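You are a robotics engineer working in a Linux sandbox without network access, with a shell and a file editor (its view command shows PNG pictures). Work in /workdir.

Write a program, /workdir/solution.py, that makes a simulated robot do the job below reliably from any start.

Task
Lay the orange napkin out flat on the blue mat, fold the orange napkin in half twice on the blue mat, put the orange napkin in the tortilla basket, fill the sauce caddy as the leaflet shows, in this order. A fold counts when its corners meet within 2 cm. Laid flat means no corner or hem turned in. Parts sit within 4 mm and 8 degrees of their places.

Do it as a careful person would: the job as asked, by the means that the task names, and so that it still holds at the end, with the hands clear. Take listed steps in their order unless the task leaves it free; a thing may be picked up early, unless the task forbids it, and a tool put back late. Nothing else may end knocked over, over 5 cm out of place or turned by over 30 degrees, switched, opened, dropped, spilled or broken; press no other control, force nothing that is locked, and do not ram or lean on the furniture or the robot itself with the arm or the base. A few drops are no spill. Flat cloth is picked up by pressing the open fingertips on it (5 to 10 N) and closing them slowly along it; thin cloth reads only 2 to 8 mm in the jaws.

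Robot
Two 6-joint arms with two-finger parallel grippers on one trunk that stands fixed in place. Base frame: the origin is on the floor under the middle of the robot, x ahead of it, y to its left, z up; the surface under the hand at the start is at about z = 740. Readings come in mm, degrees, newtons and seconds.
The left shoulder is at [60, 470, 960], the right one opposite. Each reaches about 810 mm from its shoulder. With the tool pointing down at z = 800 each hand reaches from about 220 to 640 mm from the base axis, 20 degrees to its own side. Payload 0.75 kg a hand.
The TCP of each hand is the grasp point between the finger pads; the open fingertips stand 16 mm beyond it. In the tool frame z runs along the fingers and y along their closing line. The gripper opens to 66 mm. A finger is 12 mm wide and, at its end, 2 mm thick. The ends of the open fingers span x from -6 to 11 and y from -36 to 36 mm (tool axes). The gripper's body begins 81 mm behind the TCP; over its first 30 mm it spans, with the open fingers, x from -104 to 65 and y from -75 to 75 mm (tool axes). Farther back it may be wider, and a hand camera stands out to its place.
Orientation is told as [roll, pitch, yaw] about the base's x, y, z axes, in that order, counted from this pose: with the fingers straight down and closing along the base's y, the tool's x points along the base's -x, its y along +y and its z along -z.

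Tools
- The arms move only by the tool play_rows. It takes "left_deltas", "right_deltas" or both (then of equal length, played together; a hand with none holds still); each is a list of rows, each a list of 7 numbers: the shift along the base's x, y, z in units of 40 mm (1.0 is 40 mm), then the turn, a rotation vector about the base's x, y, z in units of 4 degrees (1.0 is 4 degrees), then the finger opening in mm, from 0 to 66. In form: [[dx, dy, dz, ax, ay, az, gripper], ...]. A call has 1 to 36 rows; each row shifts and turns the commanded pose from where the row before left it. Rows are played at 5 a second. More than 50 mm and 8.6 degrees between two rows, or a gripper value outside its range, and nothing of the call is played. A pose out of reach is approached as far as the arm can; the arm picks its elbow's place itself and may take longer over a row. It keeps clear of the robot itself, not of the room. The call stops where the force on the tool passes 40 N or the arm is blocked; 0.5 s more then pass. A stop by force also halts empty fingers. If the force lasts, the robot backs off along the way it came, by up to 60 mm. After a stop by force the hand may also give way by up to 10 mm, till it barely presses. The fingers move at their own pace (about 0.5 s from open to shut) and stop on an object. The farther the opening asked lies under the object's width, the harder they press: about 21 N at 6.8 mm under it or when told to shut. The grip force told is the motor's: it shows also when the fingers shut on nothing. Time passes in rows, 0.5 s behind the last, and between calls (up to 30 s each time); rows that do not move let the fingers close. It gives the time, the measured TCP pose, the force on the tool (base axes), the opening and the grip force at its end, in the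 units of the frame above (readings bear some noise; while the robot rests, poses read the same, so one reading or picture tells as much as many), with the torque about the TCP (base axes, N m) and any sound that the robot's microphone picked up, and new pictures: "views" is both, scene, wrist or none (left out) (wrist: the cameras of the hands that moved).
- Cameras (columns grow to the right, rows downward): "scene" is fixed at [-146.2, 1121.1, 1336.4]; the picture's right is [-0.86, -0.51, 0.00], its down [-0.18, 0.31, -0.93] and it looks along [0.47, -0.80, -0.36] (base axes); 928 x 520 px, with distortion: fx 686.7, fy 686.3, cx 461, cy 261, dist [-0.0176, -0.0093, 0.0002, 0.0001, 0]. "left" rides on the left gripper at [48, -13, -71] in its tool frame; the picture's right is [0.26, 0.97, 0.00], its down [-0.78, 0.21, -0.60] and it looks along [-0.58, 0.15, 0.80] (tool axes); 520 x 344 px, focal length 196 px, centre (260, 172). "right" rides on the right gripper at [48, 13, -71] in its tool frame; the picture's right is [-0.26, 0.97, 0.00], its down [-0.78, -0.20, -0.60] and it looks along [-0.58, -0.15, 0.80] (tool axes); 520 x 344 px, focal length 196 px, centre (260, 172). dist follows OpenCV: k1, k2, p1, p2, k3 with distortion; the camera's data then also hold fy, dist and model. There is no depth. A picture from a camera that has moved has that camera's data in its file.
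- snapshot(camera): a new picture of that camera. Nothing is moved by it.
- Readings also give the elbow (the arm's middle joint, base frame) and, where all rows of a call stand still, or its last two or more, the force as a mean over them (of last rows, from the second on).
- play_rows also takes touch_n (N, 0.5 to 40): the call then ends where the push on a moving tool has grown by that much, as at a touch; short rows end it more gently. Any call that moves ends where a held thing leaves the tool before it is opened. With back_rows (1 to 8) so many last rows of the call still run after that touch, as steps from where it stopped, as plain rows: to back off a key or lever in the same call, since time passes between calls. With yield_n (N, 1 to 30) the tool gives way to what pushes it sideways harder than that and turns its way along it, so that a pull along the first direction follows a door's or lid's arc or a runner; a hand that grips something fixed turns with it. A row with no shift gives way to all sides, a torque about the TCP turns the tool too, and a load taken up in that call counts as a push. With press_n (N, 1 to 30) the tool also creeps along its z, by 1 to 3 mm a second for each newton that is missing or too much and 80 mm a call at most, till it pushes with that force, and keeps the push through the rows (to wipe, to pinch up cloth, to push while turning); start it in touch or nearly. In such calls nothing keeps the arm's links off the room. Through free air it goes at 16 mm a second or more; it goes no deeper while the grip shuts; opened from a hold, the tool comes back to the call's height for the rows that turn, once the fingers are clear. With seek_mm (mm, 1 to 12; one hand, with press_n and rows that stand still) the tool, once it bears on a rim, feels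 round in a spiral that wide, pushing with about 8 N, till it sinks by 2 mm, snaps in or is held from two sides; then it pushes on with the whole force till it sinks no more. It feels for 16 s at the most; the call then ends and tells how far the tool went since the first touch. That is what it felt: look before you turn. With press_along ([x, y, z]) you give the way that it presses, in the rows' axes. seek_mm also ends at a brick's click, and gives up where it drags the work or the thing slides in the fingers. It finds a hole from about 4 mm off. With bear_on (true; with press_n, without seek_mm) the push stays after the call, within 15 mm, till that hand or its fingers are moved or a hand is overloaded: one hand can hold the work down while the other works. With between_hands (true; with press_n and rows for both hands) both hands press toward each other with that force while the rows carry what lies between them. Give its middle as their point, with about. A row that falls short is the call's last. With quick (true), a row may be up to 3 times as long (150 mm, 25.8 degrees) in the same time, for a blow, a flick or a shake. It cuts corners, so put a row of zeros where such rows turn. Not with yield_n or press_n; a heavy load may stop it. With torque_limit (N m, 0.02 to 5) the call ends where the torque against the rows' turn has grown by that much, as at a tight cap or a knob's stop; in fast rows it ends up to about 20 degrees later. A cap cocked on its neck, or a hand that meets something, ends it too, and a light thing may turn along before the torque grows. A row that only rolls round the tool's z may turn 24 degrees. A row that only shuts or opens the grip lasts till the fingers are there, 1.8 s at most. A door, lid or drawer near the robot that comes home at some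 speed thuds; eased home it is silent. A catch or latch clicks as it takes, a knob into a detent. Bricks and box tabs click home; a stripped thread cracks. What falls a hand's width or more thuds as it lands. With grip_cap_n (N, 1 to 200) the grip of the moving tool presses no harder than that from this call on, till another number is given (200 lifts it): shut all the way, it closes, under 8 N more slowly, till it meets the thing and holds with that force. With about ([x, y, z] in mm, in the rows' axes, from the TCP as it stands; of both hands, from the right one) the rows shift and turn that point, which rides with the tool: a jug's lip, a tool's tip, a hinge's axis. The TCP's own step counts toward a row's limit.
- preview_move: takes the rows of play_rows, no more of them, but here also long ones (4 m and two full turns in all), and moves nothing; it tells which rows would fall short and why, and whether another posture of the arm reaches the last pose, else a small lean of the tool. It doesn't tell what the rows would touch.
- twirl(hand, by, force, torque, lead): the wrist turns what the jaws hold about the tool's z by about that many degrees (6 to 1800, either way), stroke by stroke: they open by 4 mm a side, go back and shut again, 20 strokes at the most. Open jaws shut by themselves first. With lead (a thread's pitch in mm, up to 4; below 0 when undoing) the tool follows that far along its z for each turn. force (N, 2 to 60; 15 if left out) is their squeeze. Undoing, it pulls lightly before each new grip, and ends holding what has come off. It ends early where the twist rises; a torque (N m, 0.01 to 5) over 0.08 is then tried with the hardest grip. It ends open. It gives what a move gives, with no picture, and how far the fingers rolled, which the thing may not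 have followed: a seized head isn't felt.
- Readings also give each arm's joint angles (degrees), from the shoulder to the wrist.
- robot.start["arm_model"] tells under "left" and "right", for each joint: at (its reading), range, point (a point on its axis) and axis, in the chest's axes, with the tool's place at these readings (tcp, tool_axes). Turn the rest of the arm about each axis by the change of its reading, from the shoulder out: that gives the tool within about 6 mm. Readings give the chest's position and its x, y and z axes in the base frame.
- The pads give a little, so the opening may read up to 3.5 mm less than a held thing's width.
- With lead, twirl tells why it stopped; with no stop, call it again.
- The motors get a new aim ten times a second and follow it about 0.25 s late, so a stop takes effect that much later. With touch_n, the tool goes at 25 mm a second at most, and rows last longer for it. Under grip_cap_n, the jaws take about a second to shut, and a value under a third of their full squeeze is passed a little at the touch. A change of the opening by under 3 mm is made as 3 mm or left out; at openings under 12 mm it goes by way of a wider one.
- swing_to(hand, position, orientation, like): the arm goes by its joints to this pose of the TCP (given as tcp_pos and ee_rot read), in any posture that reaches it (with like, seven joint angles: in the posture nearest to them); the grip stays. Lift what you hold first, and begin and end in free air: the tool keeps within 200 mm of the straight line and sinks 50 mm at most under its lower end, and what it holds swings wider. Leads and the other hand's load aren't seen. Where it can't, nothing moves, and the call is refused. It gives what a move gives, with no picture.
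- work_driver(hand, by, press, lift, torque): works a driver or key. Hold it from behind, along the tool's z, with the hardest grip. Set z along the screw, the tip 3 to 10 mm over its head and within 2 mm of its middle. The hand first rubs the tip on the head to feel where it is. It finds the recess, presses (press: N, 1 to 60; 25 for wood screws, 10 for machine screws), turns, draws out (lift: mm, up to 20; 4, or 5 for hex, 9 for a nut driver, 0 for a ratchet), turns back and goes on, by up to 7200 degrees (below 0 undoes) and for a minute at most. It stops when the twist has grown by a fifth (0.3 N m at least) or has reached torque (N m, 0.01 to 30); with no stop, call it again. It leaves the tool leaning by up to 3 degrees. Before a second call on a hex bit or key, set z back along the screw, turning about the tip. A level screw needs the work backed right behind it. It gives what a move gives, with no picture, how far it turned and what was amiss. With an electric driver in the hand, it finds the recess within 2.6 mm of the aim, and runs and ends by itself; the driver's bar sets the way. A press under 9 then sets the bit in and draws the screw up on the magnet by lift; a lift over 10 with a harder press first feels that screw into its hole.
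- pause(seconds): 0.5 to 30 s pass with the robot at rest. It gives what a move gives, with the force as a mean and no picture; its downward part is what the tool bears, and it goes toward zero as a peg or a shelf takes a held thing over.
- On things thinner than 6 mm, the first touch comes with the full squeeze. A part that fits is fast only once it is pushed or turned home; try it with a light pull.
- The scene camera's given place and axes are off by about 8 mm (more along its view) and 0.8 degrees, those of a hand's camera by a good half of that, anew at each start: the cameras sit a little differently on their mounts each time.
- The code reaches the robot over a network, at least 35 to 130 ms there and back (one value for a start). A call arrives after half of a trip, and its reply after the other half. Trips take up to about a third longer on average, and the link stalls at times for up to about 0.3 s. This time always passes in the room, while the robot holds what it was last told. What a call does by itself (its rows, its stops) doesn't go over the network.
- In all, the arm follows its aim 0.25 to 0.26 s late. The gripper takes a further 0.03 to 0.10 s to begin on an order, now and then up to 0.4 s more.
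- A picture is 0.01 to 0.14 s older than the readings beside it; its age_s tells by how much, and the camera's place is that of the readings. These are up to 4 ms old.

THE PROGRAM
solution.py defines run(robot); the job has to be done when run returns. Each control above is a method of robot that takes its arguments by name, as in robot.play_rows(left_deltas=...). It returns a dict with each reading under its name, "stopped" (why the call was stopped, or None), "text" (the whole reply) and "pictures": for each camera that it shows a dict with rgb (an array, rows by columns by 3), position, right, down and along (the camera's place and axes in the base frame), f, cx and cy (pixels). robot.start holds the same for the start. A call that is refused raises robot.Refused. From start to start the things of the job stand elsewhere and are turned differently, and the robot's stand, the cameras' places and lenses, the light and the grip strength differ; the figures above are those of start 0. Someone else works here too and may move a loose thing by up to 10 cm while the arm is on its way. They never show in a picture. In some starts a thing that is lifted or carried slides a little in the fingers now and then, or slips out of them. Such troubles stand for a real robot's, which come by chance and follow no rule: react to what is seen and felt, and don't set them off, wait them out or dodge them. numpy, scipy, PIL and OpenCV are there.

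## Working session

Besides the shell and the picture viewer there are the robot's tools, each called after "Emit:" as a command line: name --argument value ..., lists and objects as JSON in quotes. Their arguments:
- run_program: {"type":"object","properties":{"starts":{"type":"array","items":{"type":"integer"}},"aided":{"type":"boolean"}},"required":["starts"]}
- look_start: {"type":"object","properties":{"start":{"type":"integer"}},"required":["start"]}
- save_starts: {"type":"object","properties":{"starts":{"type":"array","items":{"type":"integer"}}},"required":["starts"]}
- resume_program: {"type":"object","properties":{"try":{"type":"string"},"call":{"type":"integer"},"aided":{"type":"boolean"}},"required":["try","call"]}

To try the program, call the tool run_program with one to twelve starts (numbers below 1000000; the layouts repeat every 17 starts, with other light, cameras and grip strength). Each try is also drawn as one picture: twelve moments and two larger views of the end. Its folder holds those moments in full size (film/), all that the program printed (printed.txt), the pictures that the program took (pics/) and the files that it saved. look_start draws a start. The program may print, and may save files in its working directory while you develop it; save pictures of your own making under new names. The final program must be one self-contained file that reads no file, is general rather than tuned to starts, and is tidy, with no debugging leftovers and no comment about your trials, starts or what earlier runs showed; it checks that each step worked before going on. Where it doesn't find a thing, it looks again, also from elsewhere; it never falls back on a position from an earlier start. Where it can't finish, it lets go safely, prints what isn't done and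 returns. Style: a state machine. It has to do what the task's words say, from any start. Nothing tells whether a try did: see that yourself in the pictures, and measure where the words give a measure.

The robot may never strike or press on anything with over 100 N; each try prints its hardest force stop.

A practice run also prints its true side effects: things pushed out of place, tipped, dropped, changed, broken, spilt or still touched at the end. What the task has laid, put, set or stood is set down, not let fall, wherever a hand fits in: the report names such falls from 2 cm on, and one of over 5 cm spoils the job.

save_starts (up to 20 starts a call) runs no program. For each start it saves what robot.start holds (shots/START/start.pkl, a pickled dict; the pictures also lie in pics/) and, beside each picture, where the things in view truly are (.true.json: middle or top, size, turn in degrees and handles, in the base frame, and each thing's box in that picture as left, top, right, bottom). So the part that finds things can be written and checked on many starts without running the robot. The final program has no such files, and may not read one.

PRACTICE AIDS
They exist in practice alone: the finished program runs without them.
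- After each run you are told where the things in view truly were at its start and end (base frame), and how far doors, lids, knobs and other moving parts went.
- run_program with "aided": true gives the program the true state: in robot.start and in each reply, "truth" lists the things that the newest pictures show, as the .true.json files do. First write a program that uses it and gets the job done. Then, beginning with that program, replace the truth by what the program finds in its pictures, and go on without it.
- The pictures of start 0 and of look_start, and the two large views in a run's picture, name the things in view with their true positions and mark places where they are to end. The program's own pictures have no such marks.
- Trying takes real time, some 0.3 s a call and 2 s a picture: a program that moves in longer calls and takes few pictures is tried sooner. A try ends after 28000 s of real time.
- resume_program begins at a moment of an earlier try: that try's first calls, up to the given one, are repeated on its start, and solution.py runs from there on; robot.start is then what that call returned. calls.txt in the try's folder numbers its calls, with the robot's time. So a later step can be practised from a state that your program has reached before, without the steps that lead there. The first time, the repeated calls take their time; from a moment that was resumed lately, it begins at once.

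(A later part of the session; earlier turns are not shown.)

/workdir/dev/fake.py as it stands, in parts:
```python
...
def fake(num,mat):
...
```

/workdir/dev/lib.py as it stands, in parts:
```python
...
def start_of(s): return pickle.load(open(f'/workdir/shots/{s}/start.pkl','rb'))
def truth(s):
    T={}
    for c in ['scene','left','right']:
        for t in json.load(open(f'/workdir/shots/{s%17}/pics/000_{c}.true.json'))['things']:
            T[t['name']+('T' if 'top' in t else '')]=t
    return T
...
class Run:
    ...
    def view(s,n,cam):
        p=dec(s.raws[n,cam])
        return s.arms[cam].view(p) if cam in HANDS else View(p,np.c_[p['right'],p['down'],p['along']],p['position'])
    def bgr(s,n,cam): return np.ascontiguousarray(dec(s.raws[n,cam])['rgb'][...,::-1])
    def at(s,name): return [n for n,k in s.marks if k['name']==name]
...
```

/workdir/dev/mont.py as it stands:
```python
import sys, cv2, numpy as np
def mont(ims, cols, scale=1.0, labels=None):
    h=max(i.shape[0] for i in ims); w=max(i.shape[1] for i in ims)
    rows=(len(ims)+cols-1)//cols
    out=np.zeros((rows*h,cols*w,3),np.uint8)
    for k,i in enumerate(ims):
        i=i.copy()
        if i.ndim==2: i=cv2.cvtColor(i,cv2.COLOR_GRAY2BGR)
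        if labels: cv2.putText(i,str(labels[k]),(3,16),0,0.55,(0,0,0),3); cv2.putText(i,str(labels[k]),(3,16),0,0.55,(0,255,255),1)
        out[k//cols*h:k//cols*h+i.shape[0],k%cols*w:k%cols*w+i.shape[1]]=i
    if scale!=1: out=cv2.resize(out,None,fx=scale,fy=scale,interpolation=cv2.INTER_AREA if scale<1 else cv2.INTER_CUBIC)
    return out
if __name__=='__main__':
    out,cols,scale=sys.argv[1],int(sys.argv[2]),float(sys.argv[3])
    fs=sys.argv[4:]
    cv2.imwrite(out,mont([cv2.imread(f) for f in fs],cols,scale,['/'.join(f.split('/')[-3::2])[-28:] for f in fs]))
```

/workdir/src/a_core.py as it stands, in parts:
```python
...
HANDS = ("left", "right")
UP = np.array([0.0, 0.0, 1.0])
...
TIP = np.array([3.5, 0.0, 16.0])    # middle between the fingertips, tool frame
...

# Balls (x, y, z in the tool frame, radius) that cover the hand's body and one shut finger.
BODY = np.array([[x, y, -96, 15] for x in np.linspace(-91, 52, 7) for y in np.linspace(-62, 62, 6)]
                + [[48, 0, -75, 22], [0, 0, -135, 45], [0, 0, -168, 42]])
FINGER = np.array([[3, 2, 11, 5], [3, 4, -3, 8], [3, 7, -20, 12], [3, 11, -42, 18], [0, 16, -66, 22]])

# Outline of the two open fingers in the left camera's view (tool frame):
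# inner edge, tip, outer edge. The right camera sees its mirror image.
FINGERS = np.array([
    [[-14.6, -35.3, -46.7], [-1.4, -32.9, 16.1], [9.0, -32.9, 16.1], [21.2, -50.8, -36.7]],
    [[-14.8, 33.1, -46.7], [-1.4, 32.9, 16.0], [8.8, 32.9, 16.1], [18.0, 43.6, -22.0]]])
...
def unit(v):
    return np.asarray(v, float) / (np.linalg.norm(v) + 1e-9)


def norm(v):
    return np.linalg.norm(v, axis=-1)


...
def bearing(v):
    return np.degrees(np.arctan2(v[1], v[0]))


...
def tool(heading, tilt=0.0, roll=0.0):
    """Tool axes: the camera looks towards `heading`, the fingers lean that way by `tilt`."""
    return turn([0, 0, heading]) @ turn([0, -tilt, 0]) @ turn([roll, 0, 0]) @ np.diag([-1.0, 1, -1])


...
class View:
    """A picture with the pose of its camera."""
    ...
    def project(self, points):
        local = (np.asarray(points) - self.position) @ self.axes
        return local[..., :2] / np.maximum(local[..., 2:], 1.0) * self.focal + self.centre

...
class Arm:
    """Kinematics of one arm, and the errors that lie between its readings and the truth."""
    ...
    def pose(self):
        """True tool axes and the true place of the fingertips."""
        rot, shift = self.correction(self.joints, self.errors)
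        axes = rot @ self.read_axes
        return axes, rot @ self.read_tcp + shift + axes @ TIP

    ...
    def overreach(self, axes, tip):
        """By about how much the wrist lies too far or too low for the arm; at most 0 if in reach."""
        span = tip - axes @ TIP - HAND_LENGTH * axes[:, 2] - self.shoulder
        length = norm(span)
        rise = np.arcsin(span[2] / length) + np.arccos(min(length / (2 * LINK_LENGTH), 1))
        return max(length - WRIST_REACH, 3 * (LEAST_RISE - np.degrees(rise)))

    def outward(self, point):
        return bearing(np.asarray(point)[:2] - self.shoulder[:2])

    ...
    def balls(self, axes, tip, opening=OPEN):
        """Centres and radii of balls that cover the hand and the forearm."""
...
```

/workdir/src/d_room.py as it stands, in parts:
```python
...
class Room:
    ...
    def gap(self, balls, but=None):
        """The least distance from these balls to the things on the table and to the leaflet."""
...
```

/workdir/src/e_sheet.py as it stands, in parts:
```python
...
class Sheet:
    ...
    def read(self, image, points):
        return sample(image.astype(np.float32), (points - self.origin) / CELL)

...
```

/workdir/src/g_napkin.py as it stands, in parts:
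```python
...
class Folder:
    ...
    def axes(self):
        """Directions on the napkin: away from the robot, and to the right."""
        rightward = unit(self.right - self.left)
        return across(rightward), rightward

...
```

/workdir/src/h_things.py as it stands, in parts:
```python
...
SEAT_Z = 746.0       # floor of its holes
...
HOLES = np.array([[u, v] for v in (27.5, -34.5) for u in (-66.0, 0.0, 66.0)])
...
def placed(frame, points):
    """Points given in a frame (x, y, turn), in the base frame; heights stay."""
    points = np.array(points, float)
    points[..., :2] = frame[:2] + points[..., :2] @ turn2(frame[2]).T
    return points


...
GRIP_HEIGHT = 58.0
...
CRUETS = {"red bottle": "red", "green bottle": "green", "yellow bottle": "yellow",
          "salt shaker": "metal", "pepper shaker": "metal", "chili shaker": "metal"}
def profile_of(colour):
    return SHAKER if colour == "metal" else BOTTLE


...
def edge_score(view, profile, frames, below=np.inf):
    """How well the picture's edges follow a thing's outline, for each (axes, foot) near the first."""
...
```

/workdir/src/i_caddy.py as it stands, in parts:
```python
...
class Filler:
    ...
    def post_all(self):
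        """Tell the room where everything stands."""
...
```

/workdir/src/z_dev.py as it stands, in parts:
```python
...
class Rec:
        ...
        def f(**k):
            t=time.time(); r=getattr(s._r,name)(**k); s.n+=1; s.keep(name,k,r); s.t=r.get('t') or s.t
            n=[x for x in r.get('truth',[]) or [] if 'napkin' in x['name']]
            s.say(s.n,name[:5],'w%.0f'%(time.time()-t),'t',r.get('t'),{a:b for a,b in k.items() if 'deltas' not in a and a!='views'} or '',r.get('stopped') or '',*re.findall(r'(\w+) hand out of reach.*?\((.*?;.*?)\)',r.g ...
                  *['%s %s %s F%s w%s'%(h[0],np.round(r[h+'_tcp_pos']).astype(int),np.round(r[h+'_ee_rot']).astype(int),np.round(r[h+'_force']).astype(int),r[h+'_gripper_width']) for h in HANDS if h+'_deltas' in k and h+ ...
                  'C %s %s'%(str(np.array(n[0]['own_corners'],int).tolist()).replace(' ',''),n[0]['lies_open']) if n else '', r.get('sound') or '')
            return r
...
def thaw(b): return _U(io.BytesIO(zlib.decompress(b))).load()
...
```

```bash
cd /workdir; cat > dev/t22.py <<'E'
exec(open('/workdir/dev/lib.py').read())
I=[];Lb=[]
for a in sys.argv[1:]:
    s,n=a.split('#'); pre='026' if '_' not in s else s.split('_')[0]; s=s.split('_')[-1]
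    r=Run(f'{pre}_start{s}'); x=[x for x in r.raws if x[0]==int(n) and x[1] in HANDS][-1]
    I.append(r.bgr(*x)[0:300,60:460]); Lb.append(a)
cv2.imwrite('/workdir/tmp/a.png',mont(I,4,1,Lb))
E
python3 dev/t22.py 20#217 21#205 26#211 26#213 20#362 20#364 26#288 30#231
```

```text
(no output)
```

View /workdir/tmp/a.png

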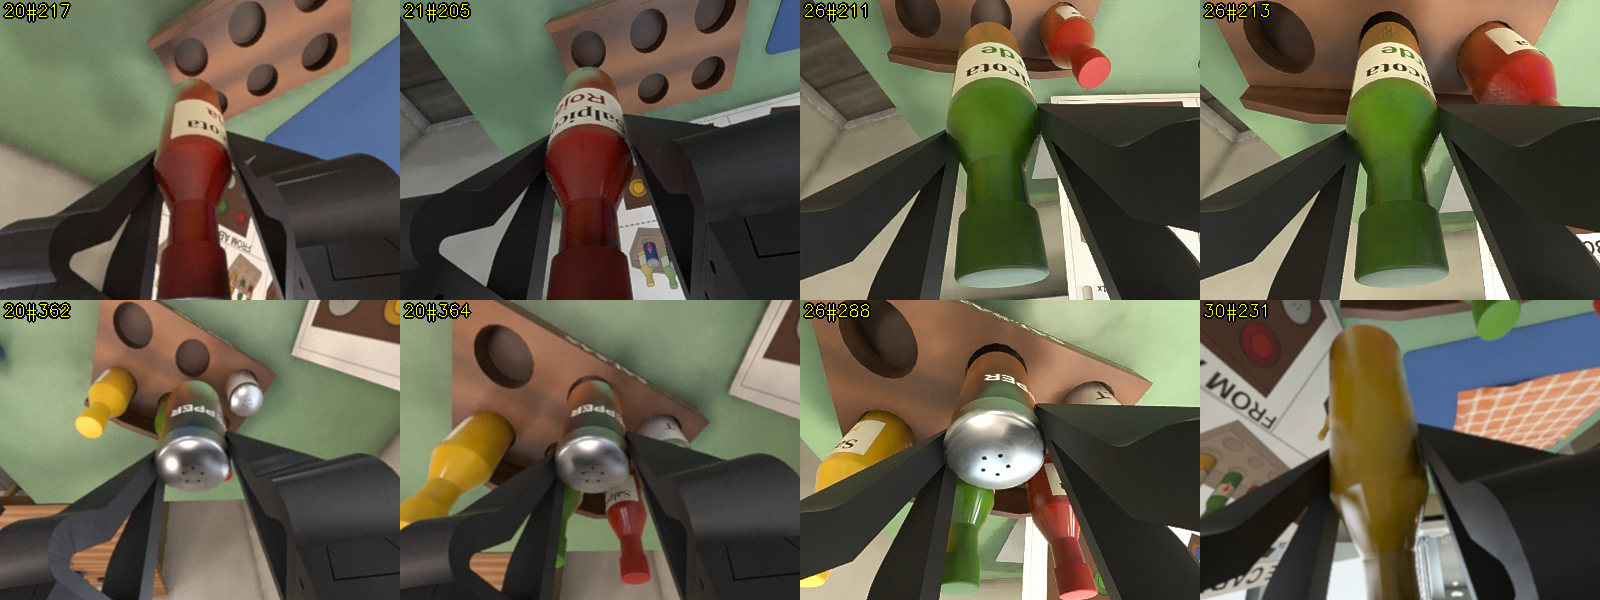

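```bash
cd /workdir; ls tmp | head -50 | tr '\n' ' '; cat > dev/t23.py <<'E'
exec(open('/workdir/dev/lib.py').read())
best=[]
for s in (22,24,25,26):
    r=Run(f'026_start{s}'); T=truth(s); L=[t for k,t in T.items() if 'leaflet' in k]
    c=np.array(L[0].get('centre') or L[0].get('top'))
    for x in r.raws:
        if x[1]=='right':
            p=r.raws[x]; d=c-p['position']; 
            best.append((norm(d)/max(unit(d)@p['along']-0.55,1e-3),s,x))
best.sort(); I=[];Lb=[]
for _,s,x in best[:6]:
    I.append(Run(f'026_start{s}').bgr(*x)); Lb.append(f'{s} {x}')
print(L)
cv2.imwrite('/workdir/tmp/a.png',mont(I,3,1,Lb))
E
python3 dev/t23.py
```

```text
a.png b.png bl.pkl cal1.pkl stiff.pkl x_start0 Traceback (most recent call last):
  File "/workdir/dev/t23.py", line 5, in <module>
    c=np.array(L[0].get('centre') or L[0].get('top'))
               ~^^^
IndexError: list index out of range
```

View /workdir/tmp/a.png

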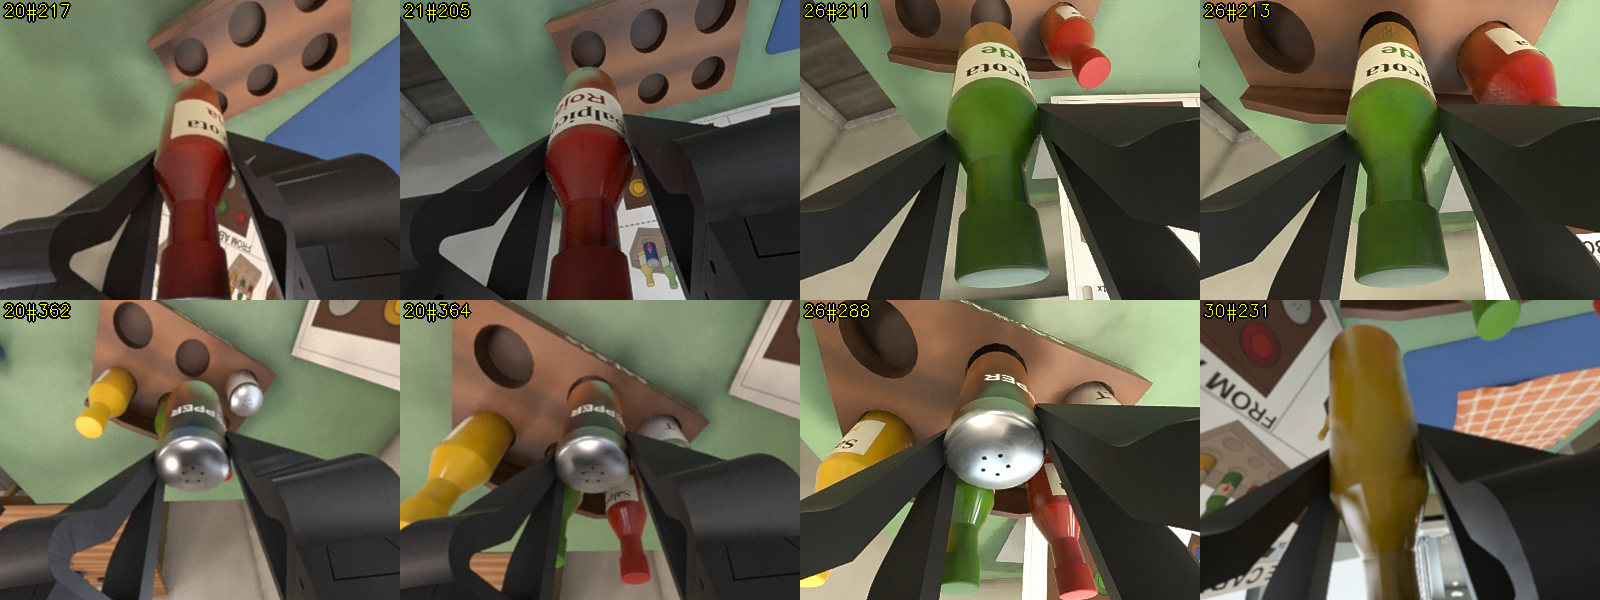

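```bash
cd /workdir; cat > dev/t23.py <<'E'
exec(open('/workdir/dev/lib.py').read())
best=[]
for s in (22,24,25,26,21,20):
    r=Run(f'026_start{s}'); k=[k for n,k in r.marks if k['name']=='stock'][0]
    c=at(k['leaflet']+[40,215],870)
    for x in r.raws:
        if x[1] in HANDS:
            p=r.raws[x]; d=c-p['position']; 
            if unit(d)@p['down']<0.15: best.append((norm(d)/max(unit(d)@p['along']-0.45,1e-3),s,x))
best.sort(); I=[];Lb=[]
for _,s,x in best[:4]:
    I.append(Run(f'026_start{s}').bgr(*x)); Lb.append(f'{s} {x}')
cv2.imwrite('/workdir/tmp/a.png',mont(I,2,1.4,Lb))
E
python3 dev/t23.py && echo ok
```

```text
ok
```

View /workdir/tmp/a.png

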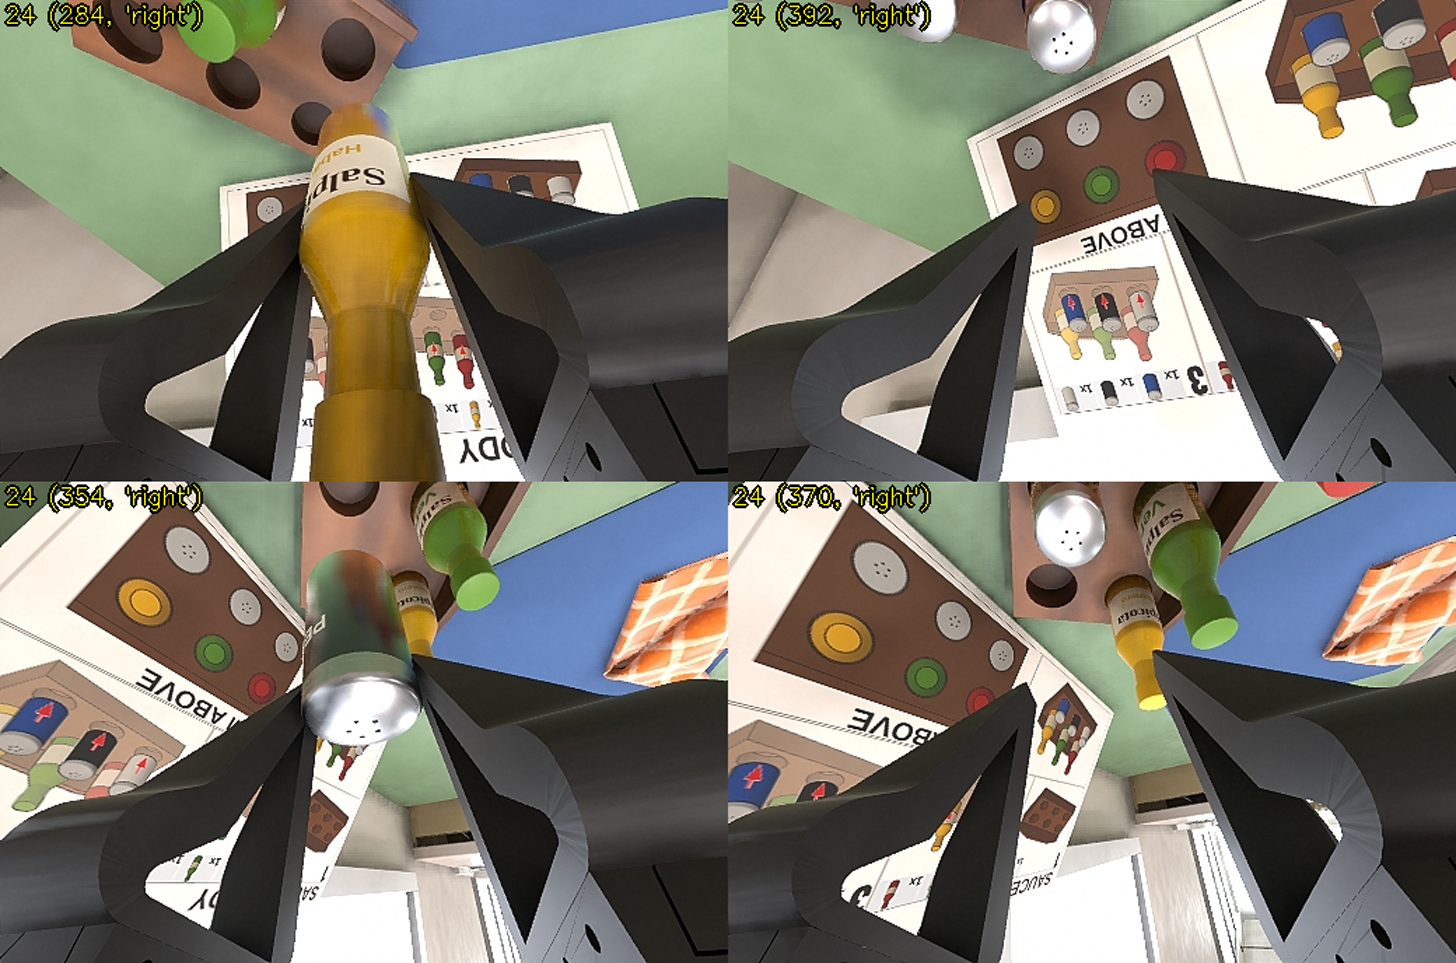

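```bash
cd /workdir; for s in 23 28 30 31; do echo "## $s"; awk '/to=take_stock/{p=1} p' runs/026_start$s/dev.txt | grep '^==\|!!\|force\|block\|thud\|left the' | grep -v '== state\|== slide\|== foot\|== peck\|gripped' | sed 's/== //; s/ lags=.*//; s/places=//' | cut -c1-200 | awk '{printf "%s| ", $0} /^seated|^stock/{print ""}' | cut -c1-520; echo; done | head -40
```

```text
## 23
stock caddy=[625.7,-455.7,123.9] {'red':[416.0,-590.0],'gre':[481.0,-304.0],'yel':[407.0,-353.0],'sal':[436.0,-419.0],'pep':[359.0,-437.0],'chi':[330.0,-354.0]} leaflet=[760.8,-490.0] | 
plan k=redbottle best=[0.4,8.0,-18.6,24.5] | pre k=redbottle d=[-0.4,0.2] | sight d=[1.4,-0.1,0.1] n=191 | sight d=[0.2,0.9,-0.0] n=149 | sunk z=746.8| seated k=redbottle d=[3.1,1.4] | 
plan k=greenbottle best=[4.3,14.0,-68.6,10.0] | pre k=greenbottle d=[0.1,-1.1] | sight d=[-0.8,-0.9,0.0] n=118 | sight d=[0.5,0.5,-0.2] n=84 | sunk z=746.1| seated k=greenbottle d=[3.2,-0.2] | 
plan k=yellowbottle best=[3.2,8.0,-11.4,6.1] | pre k=yellowbottle d=[0.6,-1.0] | sight d=[-0.6,-0.6,-0.0] n=66 | sight d=[0.8,0.4,-0.0] n=20 | sunk z=746.7| seated k=yellowbottle d=[3.0,0.4] | 
shaker at=[436.2,-419.7] looks=[-26.0,26.0,-41.0] | shaker at=[358.3,-436.8] looks=[-19.0,-6.0,8.0] | shaker at=[327.6,-354.4] looks=[23.0,-23.0,-45.0] | plan k=saltshaker best=[inf,8.0,-16.7,0.0] | 

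## 28
stock caddy=[590.7,-359.4,264.2] {'red':[397.0,-396.0],'gre':[364.0,-310.0],'yel':[253.0,-373.0],'sal':[429.0,-542.0],'pep':[331.0,-379.0],'chi':[274.0,-299.0]} leaflet=[703.2,-468.0] | 
plan k=redbottle best=[0.5,8.0,32.4,-2.9] | pre k=redbottle d=[1.6,-0.6] | sight d=[1.8,-0.8,0.1] n=175 | sight d=[0.5,-0.6,0.0] n=148 | sunk z=774.2| sunk z=759.6| sunk z=752.7| seated k=redbottle d=[2.6,-3.0] | 
plan k=greenbottle best=[3.1,20.0,87.8,10.7] | pre k=greenbottle d=[0.1,0.8] | sight d=[-1.4,-0.9,-0.3] n=50 | sight d=[0.7,-0.1,0.4] n=70 | sunk z=747.3| seated k=greenbottle d=[-15.6,-1.4] | 
seated k=greenbottle d=[-13.7,-3.5] | 
stock caddy=[590.6,-361.4,264.1] {'yel':[252.0,-374.0],'sal':[429.0,-543.0],'pep':[330.0,-380.0],'chi':[727.0,-458.0]} leaflet=[703.2,-470.0] | 
stock caddy=[590.9,-361.4,264.1] {'yel':[252.0,-374.0],'sal':[429.0,-542.0],'pep':[274.0,-299.0],'chi':[729.0,-459.0]} leaflet=[699.2,-470.0] | 
stock caddy=[590.4,-361.2,264.1] {'yel':[252.0,-373.0],'sal':[429.0,-543.0],'pep':[728.0,-456.0],'chi':[275.0,-299.0]} leaflet=[701.2,-468.0] | 

## 30
stock caddy=[567.8,-356.6,355.5] {'red':[367.0,-540.0],'gre':[345.0,-348.0],'yel':[275.0,-302.0],'sal':[415.0,-321.0],'pep':[283.0,-423.0],'chi':[438.0,-491.0]} leaflet=[697.0,-474.0] | 
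plan k=redbottle best=[1.4,8.0,7.1,78.2] | pre k=redbottle d=[1.2,-1.0] | sight d=[0.6,-0.2,-0.1] n=212 | sight d=[0.1,0.0,0.0] n=182 | sunk z=772.6| sunk z=766.7| sunk z=765.7| sight d=[-0.3,-0.1,0.0] n=182 | sunk z=745.3| seated k=redbottle d=[2.4,5.4] | 
plan k=greenbottle best=[5.3,14.0,83.2,105.4] | pre k=greenbottle d=[6.2,0.2] | sight d=[0.0,0.4,-0.2] n=85 | sight d=[0.0,0.0,0.0] n=0 | sunk z=744.8| seated k=greenbottle d=[0.6,4.0] | 
plan k=yellowbottle best=[6.1,32.0,-12.1,93.2] | pre k=yellowbottle d=[2.0,-1.2] | sight d=[0.0,0.0,0.0] n=0 | sunk z=740.3| stock caddy=[567.8,-356.5,355.6] {'yel':[275.0,-305.0],'sal':[285.0,-420.0],'pep':[415.0,-321.0],'chi':[439.0,-492.0]} leaflet=[695.0,-456.0] | 
plan k=yellowbottle best=[6.0,26.0,-22.5,93.3] | pre k=yellowbottle d=[0.6,-1.5] | sight d=[0.0,0.0,0.0] n=0 | sunk z=740.2| stock caddy=[567.8,-356.7,355.6] {'yel':[274.0,-306.0],'sal':[285.0,-420.0],'pep':[415.0,-320.0],'chi':[439.0,-492.0]} leaflet=[697.0,-472.0] | 
plan k=yellowbottle best=[6.0,26.0,-22.5,93.3] | pre k=yellowbottle d=[0.2,-1.5] | sight d=[0.0,0.0,0.0] n=0 | sunk z=739.9| stock caddy=[567.8,-356.6,355.6] {'yel':[272.0,-307.0],'sal':[285.0,-420.0],'pep':[415.0,-320.0],'chi':[439.0,-492.0]} leaflet=[695.0,-452.0] | 
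plan k=yellowbottle best=[6.0,26.0,-22.6,93.3] | pre k=yellowbottle d=[0.4,-1.8] | sight d=[0.0,0.0,0.0] n=0 | sunk z=740.3| 

## 31
stock caddy=[611.9,-410.2,280.5] {'red':[408.0,-324.0],'gre':[456.0,-411.0],'yel':[486.0,-520.0],'sal':[399.0,-571.0],'pep':[392.0,-477.0],'chi':[352.0,-308.0]} leaflet=[721.9,-420.0] | 
plan k=redbottle best=[0.2,8.0,12.6,12.9] | pre k=redbottle d=[0.4,-1.3] | sight d=[1.1,-0.2,-0.0] n=189 | sight d=[-0.0,-0.6,-0.0] n=169 | sunk z=746.9| seated k=redbottle d=[2.8,2.4] | 
plan k=greenbottle best=[2.9,20.0,-41.5,26.3] | pre k=greenbottle d=[0.6,-0.5] | sight d=[-0.6,0.8,-0.1] n=60 | sight d=[0.5,-0.3,0.2] n=68 | sunk z=746.4| seated k=greenbottle d=[4.7,3.1] | 
plan k=yellowbottle best=[3.2,8.0,-6.7,40.0] | pre k=yellowbottle d=[0.4,0.2] | sight d=[-0.2,0.5,-0.0] n=86 | sight d=[-0.5,1.1,-0.1] n=85 | sunk z=746.3| seated k=yellowbottle d=[5.7,3.0] | 
shaker at=[399.6,-572.2] looks=[39.0,-39.0,-40.0] | shaker at=[393.2,-478.2] looks=[-27.0,27.0,-43.0] | shaker at=[354.3,-309.8] looks=[-19.0,-6.0,8.0] | plan k=saltshaker best=[0.2,8.0,-16.8,13.3] | pre k=saltshaker d=[0.5,0.8] | sight d=[0.3,-1.7,-0.0] n=134 | sight d=[-0.0,-0.1,0.0] n=115 | sunk z=749.5| seated k=saltshaker d=[2.1,0.0] | 
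plan k=peppershaker best=[0.7,8.0,-1.4,45.8] | pre k=peppershaker d=[0.1,0.2] | sight d=[-0.5,0.8,0.1] n=80 | sight d=[0.3,-0.2,-0.0] n=71 | sunk z=749.6| seated k=peppershaker d=[1.8,1.8] | 
plan k=chilishaker best=[0.6,8.0,28.5,-31.2] | pre k=chilishaker d=[0.1,0.8] | 280 play_ w5 t 448.9  stopped in row 8 (right hand): the held thing left the tool; the commanded pose is now the measured one r [ 352 -313  929] [-3 -6 34] F[ 0  1 -2] w0.0 C [[205,-97,748],[248,-132,| stock caddy=[609.5,-409.7,-77.7] {'chi':[758.0,-429.0]} leaflet=[721.9,-306.0] | 
shaker at=[762.4,-429.2] looks=[55.0,-117.0,-41.0] | plan k=chilishaker best=[inf,8.0,0.0,-31.3] | 
```

```bash
cd /workdir; ls runs/026_start31 | head -20; cat runs/026_start31/printed.txt | cut -c1-200; grep -c . runs/026_start31/calls.txt; grep -h 'left the tool' runs/*/dev.txt | cut -c1-60 | wc -l;  grep -l 'left the tool' runs/*/dev.txt | tr '\n' ' '; cat dev/fake.py | head -50
```

```text
calls.txt
dev.txt
film
film.png
log.pkl
pics
printed.txt
solution.py
fold_once 5 182.2 C[[540,-139,743],[246,-131,745],[252,165,743],[545,153,744]] P[292,293,294,296,412,419] o1.0
fold_once 6 202.0 C[[519,-134,743],[248,-132,745],[253,165,743],[536,148,743]] P[271,283,284,297,400,402] o0.96
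napkin left check_halved 270.5 C[[205,-97,748],[248,-132,743],[251,163,743],[259,183,757]] P[22,55,264,285,295,315] o0.54
take_stock 6 450.9 C[[205,-97,748],[248,-132,743],[251,163,743],[259,183,757]] P[22,55,264,285,295,315] o0.54
Stopped: the hand has no room to set the chili shaker. Not done: fold the napkin in half twice; put the napkin in the basket; fill the sauce caddy.
293
38
runs/004_start0/dev.txt runs/005_start0/dev.txt runs/005_start1/dev.txt runs/005_start3/dev.txt runs/005_start5/dev.txt runs/005_start8/dev.txt runs/005_start9/dev.txt runs/006_start8/dev.txt runs/007_start8/dev.txt runs/008_start8/dev.txt runs/015_start8/dev.txt runs/018_start0/dev.txt runs/018_start1/dev.txt runs/018_start13/dev.txt runs/018_start14/dev.txt runs/018_start4/dev.txt runs/018_start5/dev.txt runs/018_start6/dev.txt runs/024_start9/dev.txt runs/026_start21/dev.txt runs/026_start22/dev.txt runs/026_start23/dev.txt runs/026_start25/dev.txt runs/026_start27/dev.txt runs/026_start28/dev.txt runs/026_start31/dev.txt "a kinematic stand-in that only checks that the code runs"
exec(open('/workdir/dev/lib.py').read())
exec(open('/workdir/src/z_dev.py').read())
from scipy.spatial.transform import Rotation as Rot
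class Fake:
    class Refused(Exception): pass
    def __init__(s,st):
        s.start=st; s.r={k:v for k,v in st.items() if k!='pictures'}; s.a={h:Arm(h,st) for h in HANDS}; s.t=0; s.pics=st['pictures']; s.least=1.5
    def play_rows(s,**k):
        n=0
        for h in HANDS:
            if h+'_deltas' not in k: continue
            a=s.a[h]; R,p,q=a.read_axes,a.read_tcp,a.joints; rows=k[h+'_deltas']; assert 1<=len(rows)<=36 and n in(0,len(rows)); n=len(rows)
            for row in rows:
                f=3 if k.get('quick') else 1
                assert norm(row[:3])*40<=50*f and norm(row[3:6])*4<=8.6*f and 0<=row[6]<=66,row
                p=p+40*np.array(row[:3]); R=turn(4*np.array(row[3:6]))@R; q=a.solve(R,p,q)
                if norm(a.forward(q)[1]-p)>3 or (q<a.limits[:,0]).any() or (q>a.limits[:,1]).any(): REC.say('   unreachable',h,p,q)
            J=np.zeros(7); J[Arm.JOINTS]=q
            s.r.update({h+'_tcp_pos':p,h+'_ee_rot':Rot.from_matrix(R@np.diag([-1.,1,-1])).as_euler('xyz',degrees=True),h+'_joint angles':J,h+'_gripper_width':max(row[6],s.least),h+'_finger_force':21}); a.note(s.r)
        s.t+=n*.2+.5; return dict(s.r,t=round(s.t,1),stopped=None,text='',pictures={})
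    def snapshot(s,camera): return dict(pictures={camera:dict(s.pics[camera],rgb=s.pics[camera]['rgb'])},text='')
Arm.needed_lead=lambda s,j: np.zeros(6)
def fake(num,mat):
    os.makedirs('/workdir/tmp/x_start0',exist_ok=True); os.chdir('/workdir/tmp/x_start0')
    robot=Rec(Fake(start_of(num%17))); job=Job(robot); job.hands=Hands(job.rig,Room(job.rig.arms,mat)); job.spreader,job.filler=Spreader(job.hands),Filler(job.hands)
    T=truth(num)
    for k,t in T.items():
        if 'bottle' in k or 'shaker' in k: job.hands.room.posts[k]=[[*t['centre'][:2],18,t['foot_top_z'][1]]]
    b=T['tortilla basket']; job.basket=np.array([*b['centre'][:2],wrap(b['yaw'],90)]); job.hands.room.posts['basket']=basket_posts(job.basket)
    job.hands.room.leaflet=(mat[:2]+[200,-300],along(90))
    globals()['JOB']=job; job.st='x'
    return job
def sheet_at(r,n,**k):
    V=[r.view(*x) for x in r.raws if n-1<=x[0]<=n and x[1] in HANDS]; return Sheet(V,r.mat,half=300)
```

```bash
cd /workdir; cat > dev/t24.py <<'E'
exec(open('/workdir/dev/fake.py').read())
for s in range(20,32):
    r=Run(f'026_start{s}')
    k=[k for n,k in r.marks if k['name']=='state' and k['to']=='spread'][0]; job=thaw(k['_job']); f=job.filler; room=f.room; arm=f.arm
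    out=[]
    for j,name in enumerate(CRUETS):
        f.waiting=list(CRUETS)[min(j,3):]; f.places={}; f.post_all()
        hole=placed(f.caddy,HOLES[j]); best=(-99,)
        for tilt in range(-32,40,4):
            for hd in arm.outward(hole)+np.arange(-160,161,8):
                ax=tool(hd,tilt); tip=at(hole,SEAT_Z+GRIP_HEIGHT)+12*ax[:,2]
                if max(arm.overreach(ax,tip),arm.overreach(ax,tip+45*UP))<-2:
                    best=max(best,(round(room.gap(arm.balls(ax,tip,44),name)),tilt,round(hd-arm.outward(hole))))
        out.append(best)
    print(s,f.caddy.round(),room.leaflet[0].round(),round(bearing(room.leaflet[1])),out)
E
python3 dev/t24.py
```

```text
20 [ 557. -354.  159.] [ 693. -332.] 87 [(22, 20, 56), (14, 36, -112), (14, -16, 72), (25, -28, 96), (26, 36, -96), (26, 36, -104)]
21 [ 598. -362.   94.] [ 730. -452.] 95 [(22, -4, 0), (13, 36, -16), (13, 36, -24), (21, 0, 160), (21, 0, 160), (18, -4, 144)]
22 [ 560. -381.  217.] [ 719. -406.] 92 [(21, 4, -64), (14, 32, -48), (15, -32, 136), (26, 36, -40), (26, 36, -40), (26, 36, -32)]
23 [ 626. -456.  124.] [ 761. -490.] 90 [(21, 24, 32), (13, 36, 24), (13, 32, 16), (4, -16, -152), (16, -4, -136), (24, 8, -120)]
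24 [ 622. -374.   51.] [ 761. -472.] 89 [(22, 4, -48), (13, 32, -64), (13, 36, -64), (25, 36, 104), (19, 32, 80), (4, 36, 56)]
25 [ 558. -483.  332.] [ 701. -328.] 88 [(22, 16, -128), (14, 36, 72), (14, -28, -104), (26, 36, 96), (26, 36, 96), (26, 36, 96)]
26 [ 462. -461.  249.] [ 607. -416.] 75 [(21, 24, 144), (13, 36, 152), (14, 36, 0), (26, 36, 0), (26, 36, 8), (26, 36, 16)]
27 [ 564. -406.    7.] [ 727. -400.] 93 [(22, 4, -96), (14, 36, 96), (11, -4, -64), (26, 36, 120), (26, 36, 120), (26, 36, 88)]
28 [ 591. -360.  264.] [ 699. -468.] 89 [(21, 4, -24), (13, 36, -8), (14, 36, 0), (26, 36, 0), (26, 36, 8), (26, 36, 16)]
29 [ 561. -380.  268.] [ 669. -376.] 86 [(22, 4, 160), (14, 32, 0), (14, 32, 8), (26, 36, 8), (26, 36, 16), (26, 36, 24)]
30 [ 568. -357.  355.] [ 697. -472.] 90 [(22, 16, -120), (14, 36, 80), (13, 36, 80), (26, 36, 104), (26, 36, 104), (26, 36, 80)]
31 [ 612. -410.  280.] [ 722. -428.] 90 [(20, 4, 0), (14, 32, 16), (14, 28, 24), (26, 36, 24), (26, 36, 32), (26, 36, 40)]
```

```bash
cd /workdir; cat > dev/t25.py <<'E'
exec(open('/workdir/dev/lib.py').read())
# the left camera's pictures of the right hand, with the model's balls
r=Run('026_start22'); c=[]
for s in (22,20,24):
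  r=Run(f'026_start{s}')
  for x in r.raws:
    if x[1] in HANDS:
        o=HANDS[x[1]=='left']; ax,tip=r.poses[x[0]][o]; p=r.raws[x]; d=tip-100*ax[:,2]-p['position']
        if unit(d)@p['along']>0.68 and unit(d)@p['down']<0.1 or (unit(d)@p['along']>0.6 and abs(unit(d)@p['right'])>0.6): c.append((norm(d),s,x,o))
c.sort(); I=[];Lb=[]
for _,s,x,o in c[:24:4]:
    r=Run(f'026_start{s}'); v=r.view(*x); im=r.bgr(*x); ax,tip=r.poses[x[0]][o]
    for z in(-81,-111):
        box=np.array([[-104,-75,z],[-104,75,z],[65,75,z],[65,-75,z]])@ax.T+tip-ax@TIP
        cv2.polylines(im,[np.int32(v.project(box))],True,(0,255,255),1)
    I.append(im); Lb.append(f'{s} {x}')
st=start_of(0); p=st['pictures']['scene']; v=View(p,np.c_[p['right'],p['down'],p['along']],np.array(p['position'])); im=np.ascontiguousarray(p['rgb'][...,::-1])
J=[]
for n in (0,3):
  st=start_of(n); p=st['pictures']['scene']; v=View(p,np.c_[p['right'],p['down'],p['along']],np.array(p['position'])); im=cv2.resize(np.ascontiguousarray(p['rgb'][...,::-1]),None,fx=3,fy=3,interpolation=cv2.INTER_CUBIC)
  ax,tip=Arm('left',st).pose()
  for z in(-81,-111):
    box=np.array([[-104,-75,z],[-104,75,z],[65,75,z],[65,-75,z]])@ax.T+tip-ax@TIP
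    cv2.polylines(im,[np.int32(3*v.project(box))],True,(0,255,255),1)
  q=(3*v.project(tip-90*ax[:,2])).astype(int); J.append(im[max(q[1]-300,0):max(q[1]-300,0)+560,q[0]-350:q[0]+350])
cv2.imwrite('/workdir/tmp/a.png',np.hstack(J)); print(len(I))
if I: cv2.imwrite('/workdir/tmp/b.png',mont(I,3,1,Lb))
E
python3 dev/t25.py
```

```text
1
```

View /workdir/tmp/a.png

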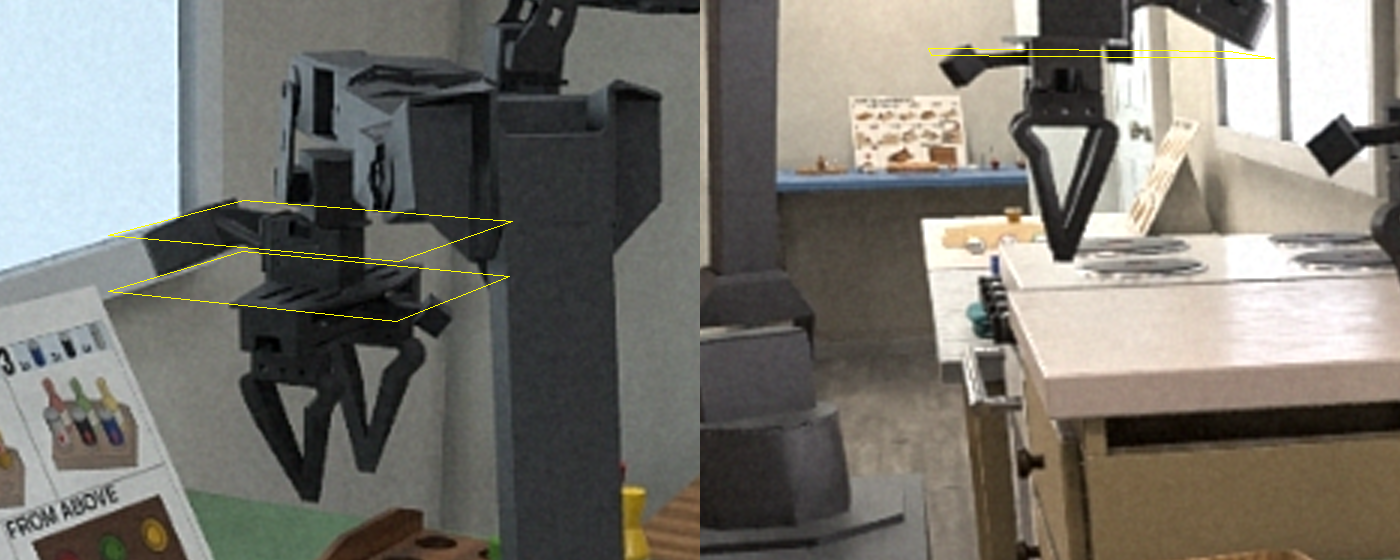

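```bash
cd /workdir; cat > dev/t25.py <<'E'
exec(open('/workdir/dev/lib.py').read())
def balls(op):
    F=np.array([[3,2,11,5],[3,4,-3,8],[2,7,-19,13],[12,11,-44,15],[-12,11,-44,15],[-2,16,-68,21]])
    B=np.array([[-3,y,-96,21] for y in np.linspace(-56,56,6)]+[[48,s,-78,16] for s in(-13,)]+[[25,-8,-86,12],[-88,-12,-102,18],[-88,12,-102,18],[-64,-10,-114,20],[-64,10,-114,20],[-36,0,-120,20],[0,0,-130,36],[0,0,-168,42]])
    return np.vstack([B,F+[0,op/2,0,0],F*[1,-1,1,1]-[0,op/2,0,0]])
J=[];c=[]
for n in range(17):
  st=start_of(n); p=st['pictures']['scene']; c.append((abs(p['along'][1]),n))
c.sort()
for _,n in c[:4]+c[-2:]:
  st=start_of(n); p=st['pictures']['scene']; v=View(p,np.c_[p['right'],p['down'],p['along']],np.array(p['position']))
  ax,tip=Arm('left',st).pose(); d=(tip-v.position)@v.axes[:,2]; k=1.6*d/v.focal
  im=cv2.resize(np.ascontiguousarray(p['rgb'][...,::-1]),None,fx=k,fy=k,interpolation=cv2.INTER_CUBIC); im=(255*(im/255)**0.6).astype(np.uint8)
  for b in balls(66): cv2.circle(im,tuple(np.int32(k*v.project(ax@b[:3]+tip-ax@TIP))),int(b[3]*1.6),(0,255,255),1)
  im=cv2.copyMakeBorder(im,400,400,400,400,0)
  q=(k*v.project(tip-90*ax[:,2])).astype(int)+400; J.append(im[q[1]-190:q[1]+190,q[0]-220:q[0]+220])
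cv2.imwrite('/workdir/tmp/a.png',mont(J,3,1,[str(x[1]) for x in c[:4]+c[-2:]]))
E
python3 dev/t25.py
```

```text
(no output)
```

View /workdir/tmp/a.png

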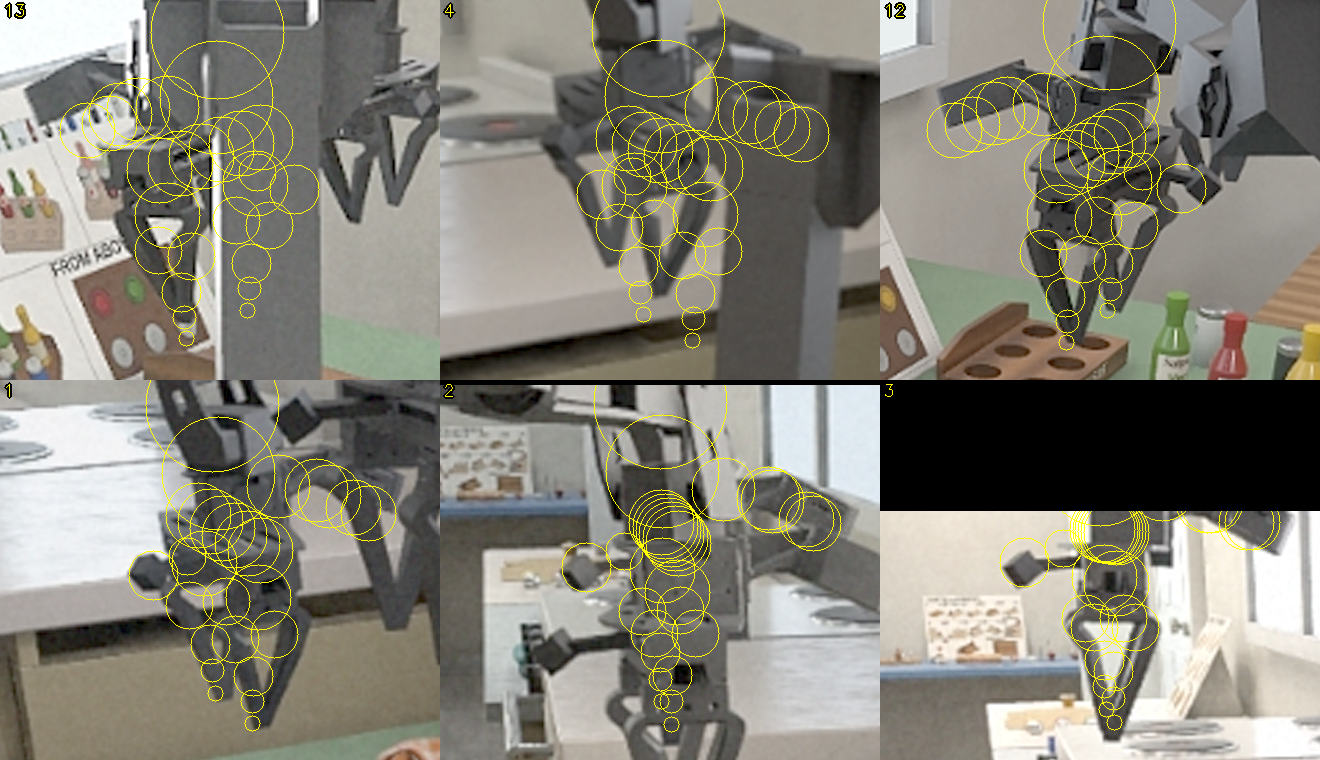

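```bash
cd /workdir; python3 - <<'E'
import re
p='src/a_core.py'; s=open(p).read()
a=s.index('# Balls (x, y, z in the tool frame'); b=s.index('# Outline of the two open fingers')
s=s[:a]+'''# Balls (x, y, z in the tool frame, radius) that cover the hand's body and one shut finger.
BODY = np.array([[-3, y, -96, 21] for y in np.linspace(-56, 56, 6)]
                + [[x, y, z, radius] for y in (-12, 12) for x, z, radius in
                   ((48, -78, 17), (25, -88, 13), (-38, -122, 20), (-64, -116, 22), (-88, -104, 21))]
                + [[0, 0, -130, 38], [0, 0, -168, 42]])
FINGER = np.array([[3, 2, 11, 5], [3, 4, -3, 8], [2, 7, -19, 13], [12, 11, -44, 15], [-12, 11, -44, 15],
                   [-2, 20, -70, 22]])

'''+s[b:]
open(p,'w').write(s)
E
python3 dev/t24.py | cut -c1-4,44-200
```

```text
20 [2, 20, 56), (14, -28, 72), (13, 36, -112), (25, -28, 96), (26, 36, -96), (26, 36, -104)]
21 [2, -4, 0), (12, 32, -24), (13, -12, 8), (18, 0, 160), (22, 0, 160), (21, -4, 160)]
22 [1, 4, -64), (14, -24, 136), (14, -32, 136), (26, 36, -40), (26, 36, -40), (26, 36, -32)]
23 [1, 24, 32), (13, -12, 56), (13, 28, -136), (14, -16, -152), (23, -4, -152), (24, 8, -136)]
24 [2, 4, -48), (13, 32, -64), (12, 36, -64), (25, 36, 104), (23, -4, 136), (6, 28, 48)]
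25 [2, 16, -128), (14, -28, -104), (14, -32, -104), (26, 36, 96), (26, 36, 96), (26, 36, 96)]
26 [1, 24, 144), (13, 36, -8), (13, 36, 0), (26, 36, 0), (26, 36, 8), (26, 36, 16)]
27 [2, 4, -96), (14, -28, -80), (11, -4, -64), (26, 36, 120), (26, 36, 120), (26, 36, 88)]
28 [1, 4, -24), (12, 36, -8), (12, 36, 8), (26, 36, 0), (26, 36, 8), (26, 36, 16)]
29 [2, 4, 160), (13, 36, 0), (13, 36, 8), (26, 36, 8), (26, 36, 16), (26, 36, 24)]
30 [2, 16, -120), (14, -28, -96), (11, 36, 80), (26, 36, 104), (26, 36, 104), (26, 36, 88)]
31 [0, 4, 0), (14, -24, -160), (14, -20, -152), (26, 36, 24), (26, 36, 32), (26, 36, 40)]
```

```bash
cd /workdir; cat > dev/t26.py <<'E'
exec(open('/workdir/dev/lib.py').read())
def slide(view,profile,axes,foot):
    drops=np.arange(-4,36.)
    near=[drops[np.abs(drops-m).argsort()[:9]] for m in range(0,36,8)]
    sc={}
    for g in near:
        for d,v in zip(g,edge_score(view,profile,(np.tile(axes,(9,1,1)),foot-g[:,None]*axes[:,2]))): sc[d]=v
    d=np.array(sorted(sc)); v=gaussian_filter1d([sc[x] for x in d],0.8)
    return d[v.argmax()],v.max(),v[np.abs(d)<=3].max()
res=[]
for s in range(20,32):
    r=Run(f'026_start{s}'); name=None; out=[]
    for q,(n,k) in enumerate(r.marks):
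        if k['name']=='plan': name=k['k']; tilt=k['best'][1]
        if k['name']=='gripped': off=k['offset'].copy(); j=0; ax0=r.poses[n]['right'][0]; up=ax0.T
        if k['name']=='slide':
            if j<2:
                ax,tip=r.poses[n]['right']; v=r.view(n,'right'); A=ax@up; o=''
                for fake in(0,12):
                    d,b,z=slide(v,profile_of(CRUETS[name]),A,tip+ax@off+fake*A[:,2]); res.append((fake,d-fake,b/z))
                    if abs(d-fake)>3: o+=f' f{fake}:{d:.0f} x{b/z:.2f}'
                if o: out.append(f'#{n} {name[:3]}{o}')
            j+=1
    if out: print(s,' | '.join(out))
R=np.array(res)
for f in(0,12): m=R[:,0]==f; print(f,np.percentile(R[m,1],[5,25,50,75,95]),np.round(np.percentile(R[m,2],[0,5,25,50,95,100])*100))
E
python3 dev/t26.py
```

```text
20 #217 red f0:6 x1.05 f12:18 x1.74 | #219 red f0:6 x1.01 f12:18 x1.66 | #310 yel f0:4 x1.01 | #362 pep f0:7 x1.07 f12:19 x1.54
21 #253 yel f0:4 x1.01 f12:16 x1.22
22 #412 pep f0:5 x1.01
24 #196 red f12:24 x1.03 | #221 gre f0:16 x1.06 f12:-4 x1.00 | #333 sal f0:18 x1.02 f12:31 x1.28 | #356 pep f0:24 x1.02 f12:35 x1.32
26 #211 gre f0:23 x1.40 f12:35 x1.50 | #213 gre f0:30 x1.49 f12:35 x1.67 | #286 pep f0:11 x1.02 f12:23 x1.34 | #288 pep f0:28 x1.05 | #390 pep f0:17 x1.04 f12:29 x1.33 | #392 pep f0:18 x1.01 f12:29 x1.49 | #413 chi f0:4 x1.03 f12:16 x1.49
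27 #228 gre f0:21 x1.02 f12:33 x1.08 | #281 sal f0:18 x1.00 f12:30 x1.44
28 #174 red f12:17 x1.25
30 #169 red f12:16 x1.29 | #284 yel f0:5 x1.04 f12:17 x1.13
31 #191 gre f12:28 x1.24
0 [-2.  -1.   0.   2.8 18. ] [100. 100. 100. 100. 105. 149.]
12 [-2.  -1.   0.   2.8 17.8] [100. 107. 128. 149. 190. 275.]
```

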